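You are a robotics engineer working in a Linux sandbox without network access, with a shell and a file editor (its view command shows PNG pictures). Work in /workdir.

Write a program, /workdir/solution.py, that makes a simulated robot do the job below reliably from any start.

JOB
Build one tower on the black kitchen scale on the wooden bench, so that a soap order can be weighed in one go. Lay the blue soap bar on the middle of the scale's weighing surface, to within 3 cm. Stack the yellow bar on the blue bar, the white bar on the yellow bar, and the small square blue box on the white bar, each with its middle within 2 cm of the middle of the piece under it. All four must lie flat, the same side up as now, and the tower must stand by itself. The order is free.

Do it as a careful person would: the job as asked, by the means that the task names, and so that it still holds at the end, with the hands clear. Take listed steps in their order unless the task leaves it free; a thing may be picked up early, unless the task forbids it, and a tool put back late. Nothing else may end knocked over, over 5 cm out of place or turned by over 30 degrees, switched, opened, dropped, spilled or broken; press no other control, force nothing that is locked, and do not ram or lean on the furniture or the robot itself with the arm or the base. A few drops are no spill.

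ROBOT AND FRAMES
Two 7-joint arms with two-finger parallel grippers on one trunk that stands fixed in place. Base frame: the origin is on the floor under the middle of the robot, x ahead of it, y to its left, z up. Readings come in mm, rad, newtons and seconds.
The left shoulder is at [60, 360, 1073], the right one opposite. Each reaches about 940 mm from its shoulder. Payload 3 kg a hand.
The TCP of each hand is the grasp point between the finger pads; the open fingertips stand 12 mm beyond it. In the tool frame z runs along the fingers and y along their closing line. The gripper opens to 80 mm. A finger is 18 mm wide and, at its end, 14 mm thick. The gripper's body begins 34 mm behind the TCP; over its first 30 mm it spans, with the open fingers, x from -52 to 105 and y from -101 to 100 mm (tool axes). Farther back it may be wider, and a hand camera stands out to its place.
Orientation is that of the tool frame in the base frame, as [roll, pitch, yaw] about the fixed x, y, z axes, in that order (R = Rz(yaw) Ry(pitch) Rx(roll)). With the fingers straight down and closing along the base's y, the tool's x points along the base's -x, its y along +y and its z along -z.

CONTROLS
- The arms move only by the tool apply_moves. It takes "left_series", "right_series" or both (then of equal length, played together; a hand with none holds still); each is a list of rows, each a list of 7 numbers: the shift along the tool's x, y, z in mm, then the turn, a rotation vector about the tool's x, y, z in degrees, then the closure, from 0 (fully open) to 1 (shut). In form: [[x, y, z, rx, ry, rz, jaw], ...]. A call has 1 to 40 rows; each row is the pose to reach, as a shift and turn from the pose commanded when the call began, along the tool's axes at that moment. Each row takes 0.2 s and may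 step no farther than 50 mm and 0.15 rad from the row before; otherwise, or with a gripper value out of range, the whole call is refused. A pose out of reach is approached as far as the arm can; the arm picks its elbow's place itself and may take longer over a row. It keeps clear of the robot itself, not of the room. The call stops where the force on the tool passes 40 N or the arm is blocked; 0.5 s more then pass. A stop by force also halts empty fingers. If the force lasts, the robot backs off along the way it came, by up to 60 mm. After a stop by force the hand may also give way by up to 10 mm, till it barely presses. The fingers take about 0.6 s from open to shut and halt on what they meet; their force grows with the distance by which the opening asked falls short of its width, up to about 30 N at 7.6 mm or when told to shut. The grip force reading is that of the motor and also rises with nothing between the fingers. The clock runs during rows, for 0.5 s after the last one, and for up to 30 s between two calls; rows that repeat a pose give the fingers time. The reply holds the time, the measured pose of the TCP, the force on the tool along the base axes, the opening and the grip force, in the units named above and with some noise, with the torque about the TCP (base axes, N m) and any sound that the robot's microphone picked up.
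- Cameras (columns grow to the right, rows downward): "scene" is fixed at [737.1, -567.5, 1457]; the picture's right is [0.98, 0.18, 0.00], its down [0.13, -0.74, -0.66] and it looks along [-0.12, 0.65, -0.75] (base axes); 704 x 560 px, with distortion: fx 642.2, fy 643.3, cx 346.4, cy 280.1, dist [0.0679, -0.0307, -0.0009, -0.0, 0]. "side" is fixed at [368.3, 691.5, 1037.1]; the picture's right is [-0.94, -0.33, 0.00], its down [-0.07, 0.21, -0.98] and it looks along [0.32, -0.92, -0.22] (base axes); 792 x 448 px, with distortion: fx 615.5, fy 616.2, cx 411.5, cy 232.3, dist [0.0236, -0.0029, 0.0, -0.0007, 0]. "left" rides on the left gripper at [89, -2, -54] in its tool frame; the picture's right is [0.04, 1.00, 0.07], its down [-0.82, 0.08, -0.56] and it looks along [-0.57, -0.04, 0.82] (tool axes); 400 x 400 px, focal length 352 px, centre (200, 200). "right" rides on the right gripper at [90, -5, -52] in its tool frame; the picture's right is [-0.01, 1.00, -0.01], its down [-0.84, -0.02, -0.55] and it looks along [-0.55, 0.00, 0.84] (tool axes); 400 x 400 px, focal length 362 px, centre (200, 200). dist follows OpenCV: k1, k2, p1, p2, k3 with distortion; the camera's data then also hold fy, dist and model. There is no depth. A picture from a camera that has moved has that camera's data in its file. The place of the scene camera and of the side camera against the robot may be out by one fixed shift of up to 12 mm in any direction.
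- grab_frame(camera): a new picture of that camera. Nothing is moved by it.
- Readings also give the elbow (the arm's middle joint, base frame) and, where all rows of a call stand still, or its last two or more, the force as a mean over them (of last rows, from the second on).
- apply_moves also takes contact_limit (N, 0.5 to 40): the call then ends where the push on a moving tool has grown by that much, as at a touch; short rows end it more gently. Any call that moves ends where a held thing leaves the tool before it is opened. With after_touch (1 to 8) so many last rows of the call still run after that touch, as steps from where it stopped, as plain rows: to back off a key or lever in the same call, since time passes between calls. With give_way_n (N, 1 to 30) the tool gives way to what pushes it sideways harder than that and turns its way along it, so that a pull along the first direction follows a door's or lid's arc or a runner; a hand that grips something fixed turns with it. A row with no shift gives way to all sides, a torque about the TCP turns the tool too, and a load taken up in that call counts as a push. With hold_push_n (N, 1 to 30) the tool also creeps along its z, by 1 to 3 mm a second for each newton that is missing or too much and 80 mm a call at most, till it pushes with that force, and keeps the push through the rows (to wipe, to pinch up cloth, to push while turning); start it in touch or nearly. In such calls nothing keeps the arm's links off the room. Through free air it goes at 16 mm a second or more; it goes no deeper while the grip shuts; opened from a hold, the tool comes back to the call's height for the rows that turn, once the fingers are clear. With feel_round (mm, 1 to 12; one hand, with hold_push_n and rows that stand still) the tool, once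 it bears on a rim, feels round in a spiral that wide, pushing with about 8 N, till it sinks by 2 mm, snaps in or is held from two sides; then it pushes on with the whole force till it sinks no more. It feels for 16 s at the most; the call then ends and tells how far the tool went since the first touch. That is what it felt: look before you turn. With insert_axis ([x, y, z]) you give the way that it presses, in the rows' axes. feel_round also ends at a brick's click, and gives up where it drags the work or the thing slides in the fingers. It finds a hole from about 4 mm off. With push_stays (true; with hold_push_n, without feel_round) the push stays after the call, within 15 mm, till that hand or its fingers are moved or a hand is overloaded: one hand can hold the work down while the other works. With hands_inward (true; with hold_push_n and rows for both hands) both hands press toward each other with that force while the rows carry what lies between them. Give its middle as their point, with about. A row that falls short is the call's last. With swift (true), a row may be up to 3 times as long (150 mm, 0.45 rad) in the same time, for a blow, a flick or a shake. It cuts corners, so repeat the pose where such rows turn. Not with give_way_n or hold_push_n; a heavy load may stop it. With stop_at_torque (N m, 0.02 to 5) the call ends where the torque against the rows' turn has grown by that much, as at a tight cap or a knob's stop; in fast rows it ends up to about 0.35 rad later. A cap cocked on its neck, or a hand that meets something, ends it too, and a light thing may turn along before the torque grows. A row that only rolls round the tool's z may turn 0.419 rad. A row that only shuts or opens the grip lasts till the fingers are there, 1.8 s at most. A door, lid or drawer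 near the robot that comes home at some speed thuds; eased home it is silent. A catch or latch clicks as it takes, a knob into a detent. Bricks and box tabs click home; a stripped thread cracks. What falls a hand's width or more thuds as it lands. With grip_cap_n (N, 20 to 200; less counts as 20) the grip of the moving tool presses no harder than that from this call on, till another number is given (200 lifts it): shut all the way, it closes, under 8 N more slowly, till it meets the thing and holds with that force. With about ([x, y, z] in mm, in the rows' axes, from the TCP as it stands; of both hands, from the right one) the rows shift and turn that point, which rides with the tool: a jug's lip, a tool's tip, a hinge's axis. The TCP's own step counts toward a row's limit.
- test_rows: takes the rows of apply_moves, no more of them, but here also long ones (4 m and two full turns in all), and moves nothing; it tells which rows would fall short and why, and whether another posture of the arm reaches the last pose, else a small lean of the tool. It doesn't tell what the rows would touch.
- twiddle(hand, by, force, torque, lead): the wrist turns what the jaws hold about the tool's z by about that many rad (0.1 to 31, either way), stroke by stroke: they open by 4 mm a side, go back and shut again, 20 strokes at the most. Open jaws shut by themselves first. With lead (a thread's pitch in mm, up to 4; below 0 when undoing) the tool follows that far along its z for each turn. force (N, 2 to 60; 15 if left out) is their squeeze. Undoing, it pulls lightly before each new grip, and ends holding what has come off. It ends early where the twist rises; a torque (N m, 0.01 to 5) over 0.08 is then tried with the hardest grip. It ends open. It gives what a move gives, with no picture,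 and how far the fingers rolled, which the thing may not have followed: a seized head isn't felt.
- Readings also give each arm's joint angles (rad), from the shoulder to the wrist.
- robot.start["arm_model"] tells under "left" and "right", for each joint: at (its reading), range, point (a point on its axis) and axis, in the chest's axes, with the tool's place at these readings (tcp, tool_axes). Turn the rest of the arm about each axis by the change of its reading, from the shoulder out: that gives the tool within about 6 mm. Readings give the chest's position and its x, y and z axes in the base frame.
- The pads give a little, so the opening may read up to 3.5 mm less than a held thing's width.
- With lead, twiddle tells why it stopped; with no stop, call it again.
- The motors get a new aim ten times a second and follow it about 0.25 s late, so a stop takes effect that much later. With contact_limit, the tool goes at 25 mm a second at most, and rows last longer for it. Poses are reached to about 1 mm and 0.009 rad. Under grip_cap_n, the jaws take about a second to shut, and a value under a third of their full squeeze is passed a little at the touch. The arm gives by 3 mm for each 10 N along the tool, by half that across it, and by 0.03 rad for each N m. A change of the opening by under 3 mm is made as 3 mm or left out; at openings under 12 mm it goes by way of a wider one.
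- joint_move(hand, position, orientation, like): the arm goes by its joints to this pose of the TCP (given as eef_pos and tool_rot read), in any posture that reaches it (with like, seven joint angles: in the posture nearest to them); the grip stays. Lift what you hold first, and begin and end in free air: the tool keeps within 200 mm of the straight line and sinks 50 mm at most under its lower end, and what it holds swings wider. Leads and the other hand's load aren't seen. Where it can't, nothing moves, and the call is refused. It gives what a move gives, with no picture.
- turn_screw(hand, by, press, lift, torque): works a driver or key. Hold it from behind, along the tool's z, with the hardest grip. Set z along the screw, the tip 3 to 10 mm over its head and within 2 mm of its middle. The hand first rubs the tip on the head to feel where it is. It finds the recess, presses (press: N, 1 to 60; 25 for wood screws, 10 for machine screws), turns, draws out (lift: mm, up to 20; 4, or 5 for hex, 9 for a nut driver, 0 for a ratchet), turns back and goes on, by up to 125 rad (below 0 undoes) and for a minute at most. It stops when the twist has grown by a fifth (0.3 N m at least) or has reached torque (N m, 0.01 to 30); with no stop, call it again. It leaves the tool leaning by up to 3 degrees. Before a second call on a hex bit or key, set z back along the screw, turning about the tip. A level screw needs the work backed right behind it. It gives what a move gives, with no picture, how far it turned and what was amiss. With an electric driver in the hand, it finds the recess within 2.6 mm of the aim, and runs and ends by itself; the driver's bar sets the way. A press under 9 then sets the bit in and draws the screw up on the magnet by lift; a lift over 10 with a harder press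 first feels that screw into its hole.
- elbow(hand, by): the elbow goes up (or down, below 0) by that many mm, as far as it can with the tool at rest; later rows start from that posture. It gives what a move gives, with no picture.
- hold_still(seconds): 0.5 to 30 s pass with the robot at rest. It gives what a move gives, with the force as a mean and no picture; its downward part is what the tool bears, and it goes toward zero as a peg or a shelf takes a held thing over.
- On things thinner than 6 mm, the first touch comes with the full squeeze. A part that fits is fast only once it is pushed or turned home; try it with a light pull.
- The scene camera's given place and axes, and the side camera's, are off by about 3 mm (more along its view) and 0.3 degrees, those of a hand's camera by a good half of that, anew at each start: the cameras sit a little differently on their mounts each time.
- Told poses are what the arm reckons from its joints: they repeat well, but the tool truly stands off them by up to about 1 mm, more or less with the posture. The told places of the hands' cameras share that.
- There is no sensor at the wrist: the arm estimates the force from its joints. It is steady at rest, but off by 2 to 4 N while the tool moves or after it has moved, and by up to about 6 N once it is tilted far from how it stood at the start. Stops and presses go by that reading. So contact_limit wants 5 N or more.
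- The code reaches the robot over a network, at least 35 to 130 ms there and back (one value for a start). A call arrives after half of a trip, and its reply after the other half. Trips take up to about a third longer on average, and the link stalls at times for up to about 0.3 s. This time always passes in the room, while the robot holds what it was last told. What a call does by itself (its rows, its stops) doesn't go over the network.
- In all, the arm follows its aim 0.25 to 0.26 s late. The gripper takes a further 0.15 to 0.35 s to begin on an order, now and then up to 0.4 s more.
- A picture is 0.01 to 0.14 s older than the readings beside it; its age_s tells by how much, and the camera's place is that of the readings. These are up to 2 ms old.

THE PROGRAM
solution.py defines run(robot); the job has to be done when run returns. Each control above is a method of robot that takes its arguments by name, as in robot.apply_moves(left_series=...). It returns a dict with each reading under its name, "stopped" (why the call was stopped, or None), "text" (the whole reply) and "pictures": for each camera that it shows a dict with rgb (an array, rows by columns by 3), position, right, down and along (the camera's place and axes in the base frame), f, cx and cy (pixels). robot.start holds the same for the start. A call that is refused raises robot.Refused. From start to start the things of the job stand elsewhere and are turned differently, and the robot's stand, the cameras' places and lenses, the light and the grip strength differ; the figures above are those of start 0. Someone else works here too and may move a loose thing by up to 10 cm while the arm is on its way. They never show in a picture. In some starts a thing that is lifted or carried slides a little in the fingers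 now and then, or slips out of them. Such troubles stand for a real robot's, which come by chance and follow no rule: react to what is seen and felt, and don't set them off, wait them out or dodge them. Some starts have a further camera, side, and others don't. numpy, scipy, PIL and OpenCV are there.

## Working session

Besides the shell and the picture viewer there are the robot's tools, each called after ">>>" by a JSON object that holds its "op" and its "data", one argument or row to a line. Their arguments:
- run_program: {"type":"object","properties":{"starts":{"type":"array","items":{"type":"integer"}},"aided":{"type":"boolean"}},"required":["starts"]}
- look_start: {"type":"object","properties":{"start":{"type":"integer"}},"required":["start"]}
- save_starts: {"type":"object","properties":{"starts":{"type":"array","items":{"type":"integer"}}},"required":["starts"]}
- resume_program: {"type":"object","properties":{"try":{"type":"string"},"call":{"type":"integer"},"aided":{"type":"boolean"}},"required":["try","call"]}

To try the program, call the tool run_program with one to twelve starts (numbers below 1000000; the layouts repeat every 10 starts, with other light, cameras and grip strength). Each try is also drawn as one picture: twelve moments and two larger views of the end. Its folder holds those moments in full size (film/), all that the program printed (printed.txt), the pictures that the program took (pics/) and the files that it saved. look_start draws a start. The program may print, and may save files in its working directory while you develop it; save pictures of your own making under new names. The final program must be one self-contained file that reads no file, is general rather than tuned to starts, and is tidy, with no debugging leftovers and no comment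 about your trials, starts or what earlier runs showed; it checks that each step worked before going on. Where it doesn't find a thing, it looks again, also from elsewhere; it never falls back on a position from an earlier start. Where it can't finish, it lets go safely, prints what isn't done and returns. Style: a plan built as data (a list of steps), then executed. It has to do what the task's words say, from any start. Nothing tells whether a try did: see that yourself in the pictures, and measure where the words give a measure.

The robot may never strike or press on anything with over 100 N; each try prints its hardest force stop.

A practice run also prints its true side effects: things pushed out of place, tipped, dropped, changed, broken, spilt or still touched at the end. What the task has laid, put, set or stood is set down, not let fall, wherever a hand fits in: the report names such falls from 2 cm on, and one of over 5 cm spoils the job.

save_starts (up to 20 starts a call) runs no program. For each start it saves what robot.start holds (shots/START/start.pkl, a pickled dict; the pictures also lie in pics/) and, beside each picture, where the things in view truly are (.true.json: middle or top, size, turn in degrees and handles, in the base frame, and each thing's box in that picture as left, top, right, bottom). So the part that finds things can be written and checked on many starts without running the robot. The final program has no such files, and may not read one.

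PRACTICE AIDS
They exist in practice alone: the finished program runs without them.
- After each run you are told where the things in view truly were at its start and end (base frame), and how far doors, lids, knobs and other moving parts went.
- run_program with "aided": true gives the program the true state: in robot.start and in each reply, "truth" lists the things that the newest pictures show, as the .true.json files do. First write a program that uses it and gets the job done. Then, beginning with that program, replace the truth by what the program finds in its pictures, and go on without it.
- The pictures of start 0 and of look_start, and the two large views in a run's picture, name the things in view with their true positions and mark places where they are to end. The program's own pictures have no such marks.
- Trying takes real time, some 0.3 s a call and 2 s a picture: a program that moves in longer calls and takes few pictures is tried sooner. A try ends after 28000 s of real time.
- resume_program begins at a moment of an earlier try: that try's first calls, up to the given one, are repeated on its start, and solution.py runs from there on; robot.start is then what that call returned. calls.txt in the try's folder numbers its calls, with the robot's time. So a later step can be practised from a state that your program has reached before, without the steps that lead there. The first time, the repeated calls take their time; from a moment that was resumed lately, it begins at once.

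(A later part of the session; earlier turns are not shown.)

>>> {"op": "run_program", "data": {
  "starts": [0,2,4,5,7,8],
  "aided": true
}}

```text
start 0: the program ran to its end; ended at 395 s after 223 calls; force stops 0; side effects: packet was dropped, not set down; picture: runs/016_start0/film.png
truly, at the start (base frame, mm): laundry soap bar middle [729.0, -247.0, 768.0], turned -176.0 degrees; kitchen scale pan top [808.0, -29.0, 768.0], turned -86.0 degrees; laundry soap bar middle [629.0, 121.0, 768.0], turned -176.0 degrees; laundry soap bar middle [853.0, -227.0, 768.0], turned -146.0 degrees; laundry blue box middle [641.0, 218.0, 760.0], turned -149.0 degrees; kitchen scale tare button middle [708.0, -91.0, 769.0], slid to -0.0 (shut 0.0, open 2.0); kitchen scale middle [790.0, -30.0, 759.0], turned -86.0 degrees
truly, at the end (base frame, mm): laundry soap bar middle [809.0, -28.0, 786.0], turned -176.0 degrees; kitchen scale pan top [808.0, -29.0, 768.0], turned -86.0 degrees; laundry soap bar middle [808.0, -30.0, 822.0], turned -176.0 degrees; laundry soap bar middle [809.0, -31.0, 858.0], turned -176.0 degrees; laundry blue box middle [808.0, -31.0, 886.0], turned 4.0 degrees
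truly, parts that move: kitchen scale tare button slides from 0 (shut) to 2 (open) mm: -0 at the start, -0 to -0 on the way, -0 at the end
DROP yellow [763.   8. 847.] 52 []
DROP white [ 823. -103.  882.] 91 []
DROP box [785.   1. 914.] 130 []
DROP box [795. -12. 915.] 153 []
DROP box [809. -32. 915.] 171 []
DROP box [807. -27. 915.] 194 []
TILTS [0, 0, 0, 0]
The blue bar lies 0 mm from its place on the kitchen scale.
The yellow bar lies 2 mm from its place on the blue bar.
The white bar lies 1 mm from its place on the yellow bar.
The blue box lies 0 mm from its place on the white bar.
cpu 24 calls 224

start 2: the program ran to its end; ended at 518 s after 293 calls; force stops 0; side effects: packet was dropped, not set down; picture: runs/016_start2/film.png
truly, at the start (base frame, mm): laundry soap bar middle [603.0, -227.0, 761.0], turned -178.0 degrees; kitchen scale pan top [774.0, -71.0, 761.0], turned -88.0 degrees; laundry soap bar middle [712.0, 121.0, 761.0], turned -178.0 degrees; laundry soap bar middle [871.0, -220.0, 761.0], turned -148.0 degrees; laundry blue box middle [606.0, 194.0, 753.0], turned -154.0 degrees; kitchen scale tare button middle [671.0, -129.0, 762.0], slid to -0.0 (shut 0.0, open 2.0); kitchen scale middle [756.0, -71.0, 752.0], turned -88.0 degrees
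truly, at the end (base frame, mm): laundry soap bar middle [773.0, -65.0, 779.0], turned -173.0 degrees; kitchen scale pan top [774.0, -71.0, 761.0], turned -88.0 degrees; laundry soap bar middle [769.0, -63.0, 815.0], turned -174.0 degrees; laundry soap bar middle [767.0, -63.0, 851.0], turned 7.0 degrees; laundry blue box middle [716.0, 24.0, 766.0], turned -112.0 degrees; kitchen scale middle [756.0, -71.0, 752.0], turned -88.0 degrees; kitchen scale tare button middle [671.0, -129.0, 762.0], slid to -0.0 (shut 0.0, open 2.0)
truly, parts that move: kitchen scale tare button slides from 0 (shut) to 2 (open) mm: -0 at the start, -0 to -0 on the way, -0 at the end; laundry light switch turns from -8 (shut) to 8 (open) degrees: 8 at the start, 8 to 8 on the way, 8 at the end
- yellow bar is not where it was expected.
DROP yellow [772. -70. 852.] 62 [(733, -3, 788, 90)]
- yellow bar had the wrong side up.
DROP white [770. -70. 876.] 138 [(832, -230, 770, 90)]
- white bar had the wrong side up.
DROP box [733. -17. 906.] 215 []
- blue box is not where it was expected.
- blue box is not where it was expected.
DROP box [726. -12. 908.] 250 [(716, 24, 766, 29)]
- blue box is not where it was expected.
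- blue box is not where it was expected.
- blue box is not where it was expected.
.py", line 1137, in approach
    piece = self.locate(name, hand, within)
  File "solution.py", line 1125, in locate
    raise Setback(f"the {KINDS[name].label} is not where it was expected")
<run_path>.- blue box is not where it was expected

During handling of the above exception, another exception occurred:

Traceback (most recent call last):
  File "solution.py", line 1343, in run
    try: _run(p)
         ~~~~^^^
  File "solution.py", line 1317, in run
    print(f"Setback: {setback}.")
    ~~~~~^^^^^^^^^^^^^^^^^^^^^^^^
  File "solution.py", line 1386, in print
    if _seen[t] > 5: raise RuntimeError('stuck')
                     ^^^^^^^^^^^^^^^^^^^^^^^^^^^
RuntimeError: stuck

cpu 35 calls 294

start 4: the program ran to its end; ended at 617 s after 336 calls; force stops 1, the hardest at 40 N; side effects: packet was dropped, not set down; soap was dropped, not set down; picture: runs/016_start4/film.png
truly, at the start (base frame, mm): laundry soap bar middle [709.0, -332.0, 770.0], turned 176.0 degrees; kitchen scale pan top [795.0, -139.0, 770.0], turned -94.0 degrees; laundry soap bar middle [659.0, 40.0, 770.0], turned 176.0 degrees; laundry soap bar middle [850.0, -297.0, 770.0], turned -154.0 degrees; laundry blue box middle [606.0, 123.0, 762.0], turned 174.0 degrees; kitchen scale tare button middle [687.0, -187.0, 771.0], slid to -0.0 (shut 0.0, open 2.0); kitchen scale middle [777.0, -138.0, 761.0], turned -94.0 degrees
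truly, at the end (base frame, mm): laundry soap bar middle [796.0, -139.0, 788.0], turned 176.0 degrees; kitchen scale pan top [795.0, -139.0, 770.0], turned -94.0 degrees; laundry soap bar middle [797.0, -140.0, 824.0], turned 176.0 degrees; laundry soap bar middle [796.0, -141.0, 860.0], turned 176.0 degrees; laundry blue box middle [797.0, -141.0, 888.0], turned -94.0 degrees; kitchen scale tare button middle [687.0, -187.0, 771.0], slid to -0.0 (shut 0.0, open 2.0)
truly, parts that move: kitchen scale tare button slides from 0 (shut) to 2 (open) mm: -0 at the start, -0 to -0 on the way, -0 at the end; laundry light switch turns from -8 (shut) to 8 (open) degrees: 8 at the start, 8 to 8 on the way, 8 at the end
DROP yellow [751. -81. 849.] 52 [(718, -6, 780, 90)]
- yellow bar had the wrong side up.
DROP white [ 815. -194.  886.] 113 [(833, -282, 780, 90)]
- white bar is not where it was expected.
- white bar had the wrong side up.
DROP box [ 797. -143.  918.] 182 [(761, -76, 780, 180)]
DROP box [ 782. -141.  918.] 199 [(792, -128, 888, 180)]
- blue box had the wrong side up.
- blue box had the wrong side up.
DROP box [ 786. -158.  916.] 270 []
- blue box is not where it was expected.
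- blue box is not where it was expected.
DROP box [ 794. -146.  917.] 308 []
TILTS [0, 0, 0, 0]
The blue bar lies 1 mm from its place on the kitchen scale.
The yellow bar lies 1 mm from its place on the blue bar.
The white bar lies 1 mm from its place on the yellow bar.
The blue box lies 1 mm from its place on the white bar.
cpu 46 calls 337

start 5: the program ran to its end; ended at 743 s after 417 calls; force stops 0; side effects: packet was dropped, not set down; picture: runs/016_start5/film.png
truly, at the start (base frame, mm): laundry soap bar middle [683.0, -255.0, 768.0], turned -179.0 degrees; kitchen scale pan top [800.0, -46.0, 768.0], turned -89.0 degrees; laundry soap bar middle [685.0, 147.0, 768.0], turned -179.0 degrees; laundry soap bar middle [848.0, -238.0, 768.0], turned -149.0 degrees; laundry blue box middle [668.0, 236.0, 760.0], turned 78.0 degrees; kitchen scale tare button middle [697.0, -102.0, 769.0], slid to -0.0 (shut 0.0, open 2.0); kitchen scale middle [782.0, -46.0, 759.0], turned -89.0 degrees
truly, at the end (base frame, mm): laundry soap bar middle [802.0, -46.0, 786.0], turned -179.0 degrees; kitchen scale pan top [800.0, -46.0, 768.0], turned -89.0 degrees; laundry soap bar middle [802.0, -48.0, 822.0], turned -179.0 degrees; laundry soap bar middle [801.0, -50.0, 858.0], turned -179.0 degrees; laundry blue box middle [802.0, -52.0, 886.0], turned 91.0 degrees
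truly, parts that move: kitchen scale tare button slides from 0 (shut) to 2 (open) mm: -0 at the start, -0 to -0 on the way, -0 at the end
- blue bar is not where it was expected.
DROP yellow [772.  -0. 846.] 62 [(742, 92, 777, 90)]
- yellow bar had the wrong side up.
DROP white [806. -68. 881.] 124 []
drag white [ 816. -111.  786.]
- white bar had to be moved aside first.
DROP box [777.   4. 915.] 181 [(763, 50, 771, 39)]
Setback: no way was found to move the blue box.
- blue box had to be moved aside first.
DROP box [798. -33. 915.] 365 []
DROP box [799. -45. 914.] 388 []
TILTS [0, 0, 0, 0]
The blue bar lies 1 mm from its place on the kitchen scale.
The yellow bar lies 3 mm from its place on the blue bar.
The white bar lies 1 mm from its place on the yellow bar.
The blue box lies 2 mm from its place on the white bar.
cpu 51 calls 418

start 7: the program ran to its end; ended at 753 s after 415 calls; force stops 0; side effects: packet was dropped, not set down; picture: runs/016_start7/film.png
truly, at the start (base frame, mm): laundry soap bar middle [569.0, -178.0, 773.0], turned -179.0 degrees; kitchen scale pan top [760.0, -26.0, 773.0], turned -89.0 degrees; laundry soap bar middle [619.0, 151.0, 773.0], turned -179.0 degrees; laundry soap bar middle [825.0, -217.0, 773.0], turned -149.0 degrees; laundry blue box middle [647.0, 233.0, 765.0], turned 93.0 degrees; kitchen scale tare button middle [658.0, -83.0, 774.0], slid to -0.0 (shut 0.0, open 2.0); kitchen scale middle [742.0, -26.0, 764.0], turned -89.0 degrees
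truly, at the end (base frame, mm): laundry soap bar middle [763.0, -26.0, 791.0], turned -178.0 degrees; kitchen scale pan top [760.0, -26.0, 773.0], turned -89.0 degrees; laundry soap bar middle [762.0, -28.0, 827.0], turned -178.0 degrees; laundry soap bar middle [760.0, -29.0, 863.0], turned -178.0 degrees; laundry blue box middle [759.0, -32.0, 891.0], turned 2.0 degrees; kitchen scale tare button middle [658.0, -83.0, 774.0], slid to -0.0 (shut 0.0, open 2.0)
truly, parts that move: kitchen scale tare button slides from 0 (shut) to 2 (open) mm: -0 at the start, -0 to -0 on the way, -0 at the end; laundry light switch turns from -8 (shut) to 8 (open) degrees: 8 at the start, 8 to 8 on the way, 8 at the end
- blue bar is not where it was expected.
DROP yellow [736.   1. 851.] 62 []
DROP white [ 784. -106.  887.] 101 []
drag white [ 806. -152.  773.]
- white bar had to be moved aside first.
DROP box [729.  36. 919.] 157 []
- blue box is not where it was expected.
DROP box [752. -37. 920.] 183 [(748, 84, 775, 161)]
DROP box [740.  18. 919.] 200 [(755, 37, 783, 180)]
- blue box is not where it was expected.
DROP box [746. -25. 920.] 316 [(762, -21, 891, 180)]
- blue box does not lie well.
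- blue box had the wrong side up.
- blue box had the wrong side up.
TILTS [0, 0, 0, 0]
The blue bar lies 2 mm from its place on the kitchen scale.
The yellow bar lies 1 mm from its place on the blue bar.
The white bar lies 2 mm from its place on the yellow bar.
The blue box lies 3 mm from its place on the white bar.
cpu 74 calls 416

start 8: the program ran to its end; ended at 655 s after 348 calls; force stops 0; side effects: soap was dropped, not set down; laundry soap bar was let fall 6 cm into its place; picture: runs/016_start8/film.png
truly, at the start (base frame, mm): laundry soap bar middle [768.0, -198.0, 759.0], turned -177.0 degrees; kitchen scale pan top [791.0, 20.0, 759.0], turned -87.0 degrees; laundry soap bar middle [644.0, 193.0, 759.0], turned -177.0 degrees; laundry soap bar middle [886.0, -151.0, 759.0], turned -147.0 degrees; laundry blue box middle [574.0, 290.0, 751.0], turned -91.0 degrees; kitchen scale tare button middle [690.0, -40.0, 760.0], slid to -0.0 (shut 0.0, open 2.0); kitchen scale middle [773.0, 20.0, 750.0], turned -87.0 degrees
truly, at the end (base frame, mm): laundry soap bar middle [792.0, 22.0, 777.0], turned -177.0 degrees; kitchen scale pan top [791.0, 20.0, 759.0], turned -87.0 degrees; laundry soap bar middle [791.0, 23.0, 813.0], turned -178.0 degrees; laundry soap bar middle [789.0, 22.0, 849.0], turned -178.0 degrees; laundry blue box middle [574.0, 290.0, 751.0], turned -91.0 degrees; kitchen scale tare button middle [690.0, -40.0, 760.0], slid to -0.0 (shut 0.0, open 2.0); kitchen scale middle [773.0, 20.0, 750.0], turned -87.0 degrees
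truly, parts that move: kitchen scale tare button slides from 0 (shut) to 2 (open) mm: -0 at the start, -0 to -0 on the way, -0 at the end
DROP yellow [765.  37. 838.] 52 []
DROP white [791.   6. 874.] 105 []
- blue bar is not where it was expected.
drag blue [794.  20. 778.]
- white bar is not where it was expected.
- white bar is not where it was expected.
- white bar is not where it was expected.
- white bar is not where it was expected.
- white bar is not where it was expected.
- white bar had to be moved aside first.
- blue box is not where it was expected.
- blue box is not where it was expected.
- blue box is not where it was expected.
- blue box is not where it was expected.
- blue box is not where it was expected.
.py", line 1137, in approach
    piece = self.locate(name, hand, within)
  File "solution.py", line 1125, in locate
    raise Setback(f"the {KINDS[name].label} is not where it was expected")
<run_path>.- blue box is not where it was expected

During handling of the above exception, another exception occurred:

Traceback (most recent call last):
  File "solution.py", line 1343, in run
    try: _run(p)
         ~~~~^^^
  File "solution.py", line 1317, in run
    print(f"Setback: {setback}.")
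    ~~~~~^^^^^^^^^^^^^^^^^^^^^^^^
  File "solution.py", line 1386, in print
    if _seen[t] > 5: raise RuntimeError('stuck')
                     ^^^^^^^^^^^^^^^^^^^^^^^^^^^
RuntimeError: stuck

cpu 97 calls 349
```

```bash
cd /workdir && cat build.sh && wc -l src/* && cat src/a_head.py src/e_job.py
```

```text
#!/bin/bash
cd /workdir; cat src/a_head.py src/b_see.py src/c_arm.py src/d_plan.py src/e_job.py > dev/sol.py
cp dev/sol.py solution.py
[ -n "$1" ] && cat dev/footer.py >> solution.py
[ -n "$1" ] && [ "$1" != dev ] && cat dev/$1.py >> solution.py
python3 -c "import ast;ast.parse(open('solution.py').read())" && wc -l solution.py
   16 src/a_head.py
  470 src/b_see.py
  254 src/c_arm.py
  146 src/d_plan.py
  440 src/e_job.py
 1326 total
"""Stack three soap bars and a small box into one tower on the kitchen scale.

Things are found by colour and located by fitting the outline of a rounded block to the pictures.
Each piece is checked before it is gripped, while it is held and after it has been set down.
Lengths are in mm and angles in degrees, in the robot's base frame.
"""
import itertools
from collections import Counter
from contextlib import suppress
from dataclasses import dataclass, replace
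from functools import lru_cache, partial

import cv2
import numpy as np
from scipy.spatial.transform import Rotation



# ---------------------------------------------------------------------------- the job

# The weighing surface leaves out the display, so its middle lies off the scale's by this share of the length.
PAN_OFFSET = 0.082


@dataclass
class History:
    """What has happened to a piece."""
    has_fallen: bool = False
    laid: bool = False              # it was set down when it last left the hand
    left_at: np.ndarray = None      # where the hand was then
    top_then: np.ndarray = None     # which way its top side faced then
    print_up: bool = None           # whether its top side is the printed one
    upside_down: bool = False

    def top_side(self, piece):
        return piece.rot[:, 1] if piece.on_side else piece.rot[:, 2] * (-1 if self.upside_down else 1)

    def facing_top(self, piece):
        """The piece on its side, with its width axis towards its top side: it has rolled away from the hand."""
        if self.left_at is None:
            return piece
        facing = 200 * self.top_then + self.top_then[2] * (piece.centre - self.left_at)
        return piece if facing @ piece.rot[:, 1] > 0 else piece.turned(180)

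    def note_print(self, print_up):
        if self.print_up is None:
            self.print_up = print_up
        elif print_up is not None and self.has_fallen:
            self.upside_down = print_up != self.print_up


class Job:
    """What is known of the things, and the steps that act on them. A step that is already done does nothing."""

    def __init__(self, robot):
        self.robot, self.body = robot, Body(robot)
        self.things, self.bench = {}, WORK_AREA
        self.history = {name: History() for name in KINDS}
        self.measured = False
        self.wood = {}                      # the bench's colour in each camera
        self.scene_shift = np.zeros(3)      # the correction of the scene camera's place
        self.shown = {}                     # where the scene camera first showed each known block
        self.mistaken = []                  # finds that a closer look did not bear out
        self.failures = Counter()           # how often each manner of handling a piece has failed
        self.way_back = {}                  # for each hand, how to put back what it holds

    # -------------------------------------------------- what is known

    def others(self, name):
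        return [thing for thing in self.things.values() if thing.name != name]

    def middle(self, name):
        """The point on a thing's top where the next piece belongs."""
        thing = self.things[name]
        return thing.world(thing.size * (PAN_OFFSET if name == "scale" else 0, 0, 0.5))

    def offset(self, name, base):
        """How far the piece is from the middle of its base; infinite unless it lies flat on it, right side up."""
        if name not in self.things or base not in self.things:
            return np.inf
        piece, middle = self.things[name], self.middle(base)
        if piece.leans or piece.on_side or self.history[name].upside_down or abs(piece.foot - middle[2]) > 4:
            return np.inf
        return float(np.linalg.norm((piece.centre - middle)[:2]))

    def lying_on(self, name):
        """The pieces that rest on or lean against the thing's top, highest first."""
        thing = self.things[name]
        above = [other for other in self.others(name)
                 if other.top > thing.top + 5 and thing.covers(other.centre, other.size[1] / 2 - 5)]
        return sorted(above, key=lambda other: -other.top)

    def tallest(self, name=None):
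        return max(block.top for block in (self.bench, *self.others(name)))

    def obstacles(self, name, hand, room):
        """What the hand has to keep clear of: other things, the bench, what stands behind it and the other hand."""
        wall = replace(self.bench, size=np.array([400.0, 2000, 2000]),
                       centre=self.bench.world(np.array([self.bench.size[0] / 2 + 200, 0, 0])))
        parked = self.body.arms[HANDS[1 - HANDS.index(hand)]].ready
        other_hand = parked.outside(Block("hand", np.array([200.0, 230, 300]), np.array([35.0, 0, -130]), np.eye(3)))
        return [self.bench, wall, other_hand, *(thing.widened(room) for thing in self.others(name))]

    # -------------------------------------------------- looking

    def look(self, camera):
        """A new picture, with the hands as things that may block the view."""
        picture = self.robot.grab_frame(camera=camera)["pictures"][camera]
        if camera in HANDS:
            pose, reach = self.body.pose(camera), self.body.gap(camera) / 2 + 14
            fingers = [Block("hand", np.array([24.0, 32, 52]), np.array([0, y, -11]), np.eye(3)) for y in (-reach, reach)]
            view = View(picture, map(pose.outside, fingers))
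        else:
            view = View(picture, [block for hand, arm in self.body.arms.items()
                                  for block in arm.blocks(self.body.joints(hand), self.body.gap(hand))])
            view.eye += self.scene_shift
        middle = self.things["scale"].centre if "scale" in self.things else self.bench.centre
        points = grid(middle[0] + np.arange(-170, 171, 8), middle[1] + np.arange(-330, 331, 8), self.bench.top)
        wood = view.wood_colour(points, [thing.widened(5) for thing in self.things.values()])
        if wood is not None:
            self.wood[camera] = wood
        if not self.wood:
            raise Setback("the bench was not found")
        return view.classify(self.wood.get(camera, next(iter(self.wood.values()))), list(self.things.values()))

    def follow(self, thing, view, others):
        """Like recognise, but against the scene camera's first sight of the thing, so that its errors cancel."""
        if thing not in self.shown:
            near, match = fit(thing, [view], others, reaches=(9, 6, 3, 3))
            if match >= FAIR_MATCH and near.apart(thing) < 12:
                self.shown[thing] = near
        shown = self.shown.get(thing, thing)
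        seen = recognise(shown, view, others)
        if seen is shown:
            return thing
        return seen and seen.shifted(thing.centre - shown.centre)

    def confirm(self, view):
        """Keep or correct the things that the view shows or that bear an unmoved one, and forget the others."""
        steady = []
        for thing in sorted(self.things.values(), key=lambda thing: -thing.top):
            seen = self.follow(thing, view, self.others(thing.name))
            if not seen and any(other.foot > thing.top - 4 and thing.covers(other.centre) for other in steady):
                seen = thing
            if seen is thing:
                steady.append(thing)
            elif seen:
                self.things[thing.name] = seen
            else:
                del self.things[thing.name]

    def find(self, name, view, mistaken=()):
        """The likeliest way that the piece lies in the view, or None, and its rating."""
        others, best = self.others(name), (None, 0.0)
        for support in (self.bench, *others):
            for piece, match in search(name, view, others, support):
                oddities = (support is not self.bench) + int(piece.on_side) + 1.5 * piece.leans
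                wrong = any(other.name == name and other.apart(piece) < 15 for other in mistaken)
                if match >= FOUND_MATCH and match * 0.9 ** oddities > best[1] and not wrong:
                    best = piece, match * 0.9 ** oddities
        return best

    def find_missing(self, view, mistaken=()):
        """Search the view for each thing whose place is not known, leaving out finds that proved mistaken."""
        if "scale" not in self.things:
            found = search("scale", view, self.others("scale"), self.bench, SLIDING if self.measured else FLOATING)
            scale, match = max(found, key=lambda f: f[1], default=(None, 0))
            if match < FAIR_MATCH:
                return
            self.things["scale"] = face_display(scale, [view], self.others("scale"))
            if not self.measured:
                self.bench = find_bench(view, scale, WORK_AREA)
        for name in [name for name in KINDS if name not in self.things]:
            piece = self.find(name, view, mistaken)[0]
            if piece:
                self.things[name] = piece

    def park(self):
        for hand in HANDS:
            self.body.park(hand, self.tallest() + 60)

    def start_route(self, routes):
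        """Choose the easiest of the routes and bring its arm into the posture for it; None if there is none."""
        route = easiest(routes, self.body.arms, [self.bench, *self.things.values()])
        if route:
            self.body.take_posture(route.hand, route.posture)
        return route

    def survey(self):
        """Find every thing with the scene camera, or else with the hands' cameras."""
        self.park()
        view = self.look("scene")
        self.confirm(view)
        self.find_missing(view, self.mistaken)
        middle = self.things["scale"].centre if "scale" in self.things else self.bench.centre
        for along, across in itertools.product((130, 0), (0, -220, 220)):
            if len(self.things) == len(KINDS):
                return
            point = np.array([middle[0] + along, middle[1] + across, self.bench.top])
            route = self.start_route(look_routes(self.body.arms, point, [270]))
            if route:
                self.body.go(route.hand, route.way[0])
                self.find_missing(self.look(route.hand))
                self.park()
        missing = [kind.label for name, kind in KINDS.items() if name not in self.things]
        if missing:
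            raise Setback("not found: " + ", ".join(missing))

    def measure_scale(self):
        """Locate the scale from near by, feel for its top, and correct the scene camera by the difference."""
        if self.measured:
            return
        rough = self.things["scale"]
        route = self.start_route(look_routes(self.body.arms, self.middle("scale"), [250, 160, 0]))
        if not route:
            raise Setback("the scale is out of reach")
        hand, views = route.hand, []
        for pose in route.way[:2]:
            self.body.go(hand, pose)
            views.append(self.look(hand))
        scale, match = fit(rough, views, self.others("scale"), FLOATING, reaches=(30, 25, 18, 12, 6, 3, 3))
        if match < FAIR_MATCH:
            raise Setback("the scale is not where it was seen")
        self.things["scale"] = face_display(scale, views, self.others("scale"))

        tips = Pose.touching(self.middle("scale"), route.way[2].rot)
        self.body.go(hand, tips.shifted(25 * UP))
        if not self.body.feel(hand, tips.shifted(-25 * UP), step=1):
            raise Setback("the scale's top was not felt")
        higher = self.body.pose(hand).at[2] - tips.at[2]
        self.park()

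        scale = fit(self.things["scale"].shifted(higher * UP), views, self.others("scale"), SIZING)[0]
        self.scene_shift = scale.centre - rough.centre
        self.things = {name: thing.shifted(self.scene_shift) for name, thing in self.things.items()}
        self.things["scale"], self.bench = scale, self.bench.shifted(self.scene_shift)
        self.measured = True

    def locate(self, name, hand, within):
        """Refine the piece's place with the hand's camera; it has to be this near to where it is thought to be."""
        view, others, known = self.look(hand), self.others(name), self.things.pop(name)
        guess = Block.nominal(name, known.on_side, known.centre, known.rot)
        piece, match = fit_leaning(guess, view, others, known.foot) if known.leans else polish(guess, [view], others, SIZING)
        rival, rating = self.find(name, view) if match < GOOD_MATCH else (None, 0.0)
        if match >= max(FOUND_MATCH, rating - 0.1):
            self.things[name] = piece
            if KINDS[name].printed and not piece.on_side:
                self.history[name].note_print(view.shows_print(piece, others))
            if piece.apart(known) <= within and np.abs(piece.rot - known.rot).max() < 0.25:
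                return piece
        elif rival:
            self.things[name] = rival
        else:
            self.mistaken.append(known)
        raise Setback(f"the {KINDS[name].label} is not where it was expected")

    # -------------------------------------------------- handling

    def approach(self, name, route):
        """Come near the piece, looking at it on the way. Returns the pose in which the hand meets it."""
        hand, piece = route.hand, self.things[name]
        held = route.way[1].inside(piece)
        self.failures[route.manner] += 1
        self.body.set_opening(hand, route.opening)
        for distance, within in ((HIGH_LOOK, 20), (LOW_LOOK, 8)):
            self.body.go(hand, Pose.holding(held, piece).back(distance))
            piece = self.locate(name, hand, within)
        aim = Pose.holding(held, piece)
        self.body.go(hand, aim.back(LOW_LOOK - 10))
        return aim

    def pick(self, name, route):
        """Come down on the piece and grip it. Returns it in the tool's frame."""
        hand, aim, kind = route.hand, self.approach(name, route), KINDS[name]
        if self.body.feel(hand, aim, step=4, force=7) or not self.body.is_at(hand, aim):
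            raise Setback(f"the fingers did not get round the {kind.label}")
        if not self.body.grip(hand, self.things[name].size[1], kind.grip_cap):
            self.body.set_opening(hand, route.opening)
            raise Setback(f"the grip on the {kind.label} failed")
        return aim.inside(self.things[name])

    def set_down(self, hand, put, opening):
        """Lower the hand towards the pose till the held piece bears on something, and let go."""
        self.body.go(hand, put.at_height(self.body.pose(hand).at[2]))
        if not (self.body.feel(hand, put.shifted(7 * UP), step=3) or self.body.feel(hand, put.shifted(-12 * UP))):
            raise Setback("nothing was felt under the piece")
        self.body.set_opening(hand, opening)
        self.body.go(hand, self.body.pose(hand).back(RETREAT), 12)

    def carry(self, name, places, base=None):
        """Bring the piece to the best of the places. Returns whether one hand could do that at all."""
        route = self.start_route(transfer_routes(self.body.arms, self.things[name], places, partial(self.obstacles, name),
                                                 self.tallest(name) + CARRY_CLEARANCE, self.failures))
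        if not route:
            return False
        hand, over, put = route.hand, *route.way[3:5]
        held = self.pick(name, route)
        lifted, history = self.body.pose(hand).at_height(over.at[2]), self.history[name]
        self.way_back[hand], history.laid = (held, self.things.pop(name), lifted), False
        try:
            self.body.go(hand, lifted, 15)
            self.body.go(hand, over, 20)
            if base:
                others = [*self.others(base), over.outside(held)]
                if self.follow(self.things[base], self.look("scene"), others) is not self.things[base]:
                    raise Setback(f"the {KINDS[base].label} has been moved")
            self.set_down(hand, put, route.opening)
            history.laid = True
        finally:
            pose = self.body.pose(hand)
            history.left_at, history.top_then = pose.at, history.top_side(pose.outside(held))
            history.has_fallen |= not history.laid
        self.failures[route.manner] -= 1
        if not put.outside(held).leans:
            self.things[name] = put.outside(held)
            self.locate(name, hand, 15)
        return True

    def drag(self, name, spots):
        """Draw a piece that cannot be gripped towards a free spot. Returns whether one hand could do that at all."""
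        piece, scale, shifts = self.things[name], self.things["scale"], []
        keys = replace(scale, size=scale.size * (0.2, 1, 1), centre=scale.world(scale.size * (-0.4, 0, 1)))
        along, across, _ = scale.local(piece.centre)
        sideways = [scale.world(np.array([along, np.copysign(200, across), 0]))] if abs(across) < 150 else []
        for spot in sorted(spots, key=lambda spot: np.linalg.norm(spot - piece.centre)) + sideways:
            shift = (spot - piece.centre) * (1, 1, 0)
            shift *= min(1.0, DRAG_LENGTH / np.linalg.norm(shift))
            if all(piece.shifted(share * shift).gap([keys, *self.others(name)], inset=3) > 0 for share in (0.3, 0.6, 1)):
                shifts.append(shift)
        route = self.start_route(drag_routes(self.body.arms, piece, shifts[:3], partial(self.obstacles, name), self.failures))
        if not route:
            return False
        hand, aim = route.hand, self.approach(name, route)
        if not (self.body.feel(hand, aim.back(8), step=3) or self.body.feel(hand, aim.back(-12))):
            raise Setback(f"the {KINDS[name].label} was not felt")
        del self.things[name]
        self.body.move(hand, self.body.pose(hand).shifted(route.way[2].at - route.way[1].at), 4, hold_push_n=8)
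        return True

    def free_hands(self):
        """Put back whatever is still held after a setback, and bring the hands out of the way."""
        for hand in filter(self.body.holds, HANDS):
            held, origin, lifted = self.way_back[hand]
            self.body.move(hand, self.body.pose(hand).at_height(lifted.at[2]), 15)
            self.body.move(hand, lifted, 20)
            lowest = Pose.holding(held, origin.shifted((self.bench.top - origin.foot) * UP))
            self.set_down(hand, lowest, min(FULL_OPENING, held.size[1] + 16))
        self.park()

    def free_spots(self):
        """Points on the bench beside the scale where the scene camera shows bare wood."""
        view, scale = self.look("scene"), self.things["scale"]
        rot = turn("z", wrap(scale.yaw, 180))
        spots = scale.centre + grid((-120, -40), (-250, -180, 180, 250), -scale.size[2] / 2) @ rot.T
        patch = grid(np.arange(-65, 66, 5), np.arange(-55, 56, 5)) @ rot.T
        return [spot for spot in spots.reshape(-1, 3) if view.read(view.maps["wood"], view.project(spot + patch)).mean() > 0.85]

    def places_aside(self, piece, spots):
        """The places at the spots. A piece with the wrong side up is tipped past its edge there, if that can be done."""
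        yaw, places = wrap(self.things["scale"].yaw, 180), []
        for spot, about in itertools.product(spots, (0, 180)):
            crowding = sum(max(0.0, 170 - np.linalg.norm(spot - other.centre)) for other in self.others(piece.name))
            cost = spot[0] / 8 + abs(spot[1] - piece.centre[1]) / 16 + crowding / 4 + about / 9
            places.append(Place(cost, spot, yaw + about))
        balance = np.degrees(np.arctan2(piece.size[1], piece.size[2]))
        if piece.on_side:
            tips = [{"roll": balance + 5}]
        else:
            tips = [{"pitch": way * (balance + 10)} for way in (-1, 1) if self.history[piece.name].upside_down]
        return [replace(place, cost=place.cost - 200, **tip) for place in places for tip in tips] + places

    def put_aside(self, name, spared=("scale",)):
        """Bring the piece to a free spot of the bench; if need be, first clear away neighbours that are not spared."""
        piece, spots = self.things[name], self.free_spots()
        if piece.on_side:
            piece = self.things[name] = self.history[name].facing_top(piece)
            self.history[name].upside_down = False
        if self.carry(name, self.places_aside(piece, spots)) or not piece.on_side and self.drag(name, spots):
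            self.survey()
            return
        near = [other for other in self.others(name) if other.name not in spared and other.apart(piece) < 200]
        if not near:
            self.mistaken.append(self.things.pop(name))
            raise Setback(f"no way was found to move the {KINDS[name].label}")
        highest = max(near, key=lambda other: other.top).name
        self.put_aside(highest, (*spared, name))
        self.put_aside(name, (*spared, highest))

    def right_pieces(self):
        """Turn back a piece that has fallen on its side or upside down."""
        for piece in sorted(self.things.values(), key=lambda thing: -thing.top):
            if piece.on_side or self.history[piece.name].upside_down:
                self.put_aside((*self.lying_on(piece.name), piece)[0].name)
                raise Setback(f"the {KINDS[piece.name].label} had the wrong side up")

    def stack(self, name, base, tolerance):
        """Lay the piece on the middle of the base, well within the tolerance."""
        if self.offset(name, base) < tolerance / 2 and self.history[name].laid:
            return
        yaw = wrap(self.things[base].yaw, 180)
        places = [Place(abs(skew) / 2, self.middle(base), yaw + skew) for skew in (0, 15, -15, 30, -30, 50, -50, 180)]
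        in_the_way = [piece.name for below in (name, base) for piece in self.lying_on(below) if piece.name != name]
        if in_the_way or not self.carry(name, places, base):
            first = (*in_the_way, name)[0]
            self.put_aside(first)
            raise Setback(f"the {KINDS[first].label} had to be moved aside first")
        self.survey()
        if self.offset(name, base) >= tolerance / 2:
            raise Setback(f"the {KINDS[name].label} does not lie well")

    def check_tower(self, layers):
        """With the hands clear, make sure that the tower stands by itself."""
        self.body.call(self.robot.hold_still, seconds=1.0)
        self.survey()
        if any(self.offset(*layer[:2]) >= layer[2] / 2 for layer in layers):
            raise Setback("the tower has shifted")


@dataclass(frozen=True)
class Step:
    action: callable
    arguments: tuple = ()


# Each piece, what it lies on, and how far from the middle of that it may be.
LAYERS = (("blue", "scale", 30), ("yellow", "blue", 20), ("white", "yellow", 20), ("box", "white", 20))
PLAN = [
    Step(Job.free_hands),
    Step(Job.survey),
    Step(Job.measure_scale),
    Step(Job.right_pieces),
    *(Step(Job.stack, layer) for layer in LAYERS),
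    Step(Job.check_tower, (LAYERS,)),
]
ROUNDS = 30


def run(robot):
    """Carry out the plan; after a setback go through it again, which takes stock and skips what is done."""
    job = Job(robot)
    for _ in range(ROUNDS):
        try:
            for step in PLAN:
                step.action(job, *step.arguments)
            break
        except Setback as setback:
            print(f"Setback: {setback}.")
    else:
        with suppress(Setback):
            job.free_hands()
    for name, base, tolerance in LAYERS:
        offset = job.offset(name, base)
        if offset < tolerance:
            print(f"The {KINDS[name].label} lies {offset:.0f} mm from its place on the {KINDS[base].label}.")
        else:
            print(f"Not done: the {KINDS[name].label} is not in its place on the {KINDS[base].label}.")
```

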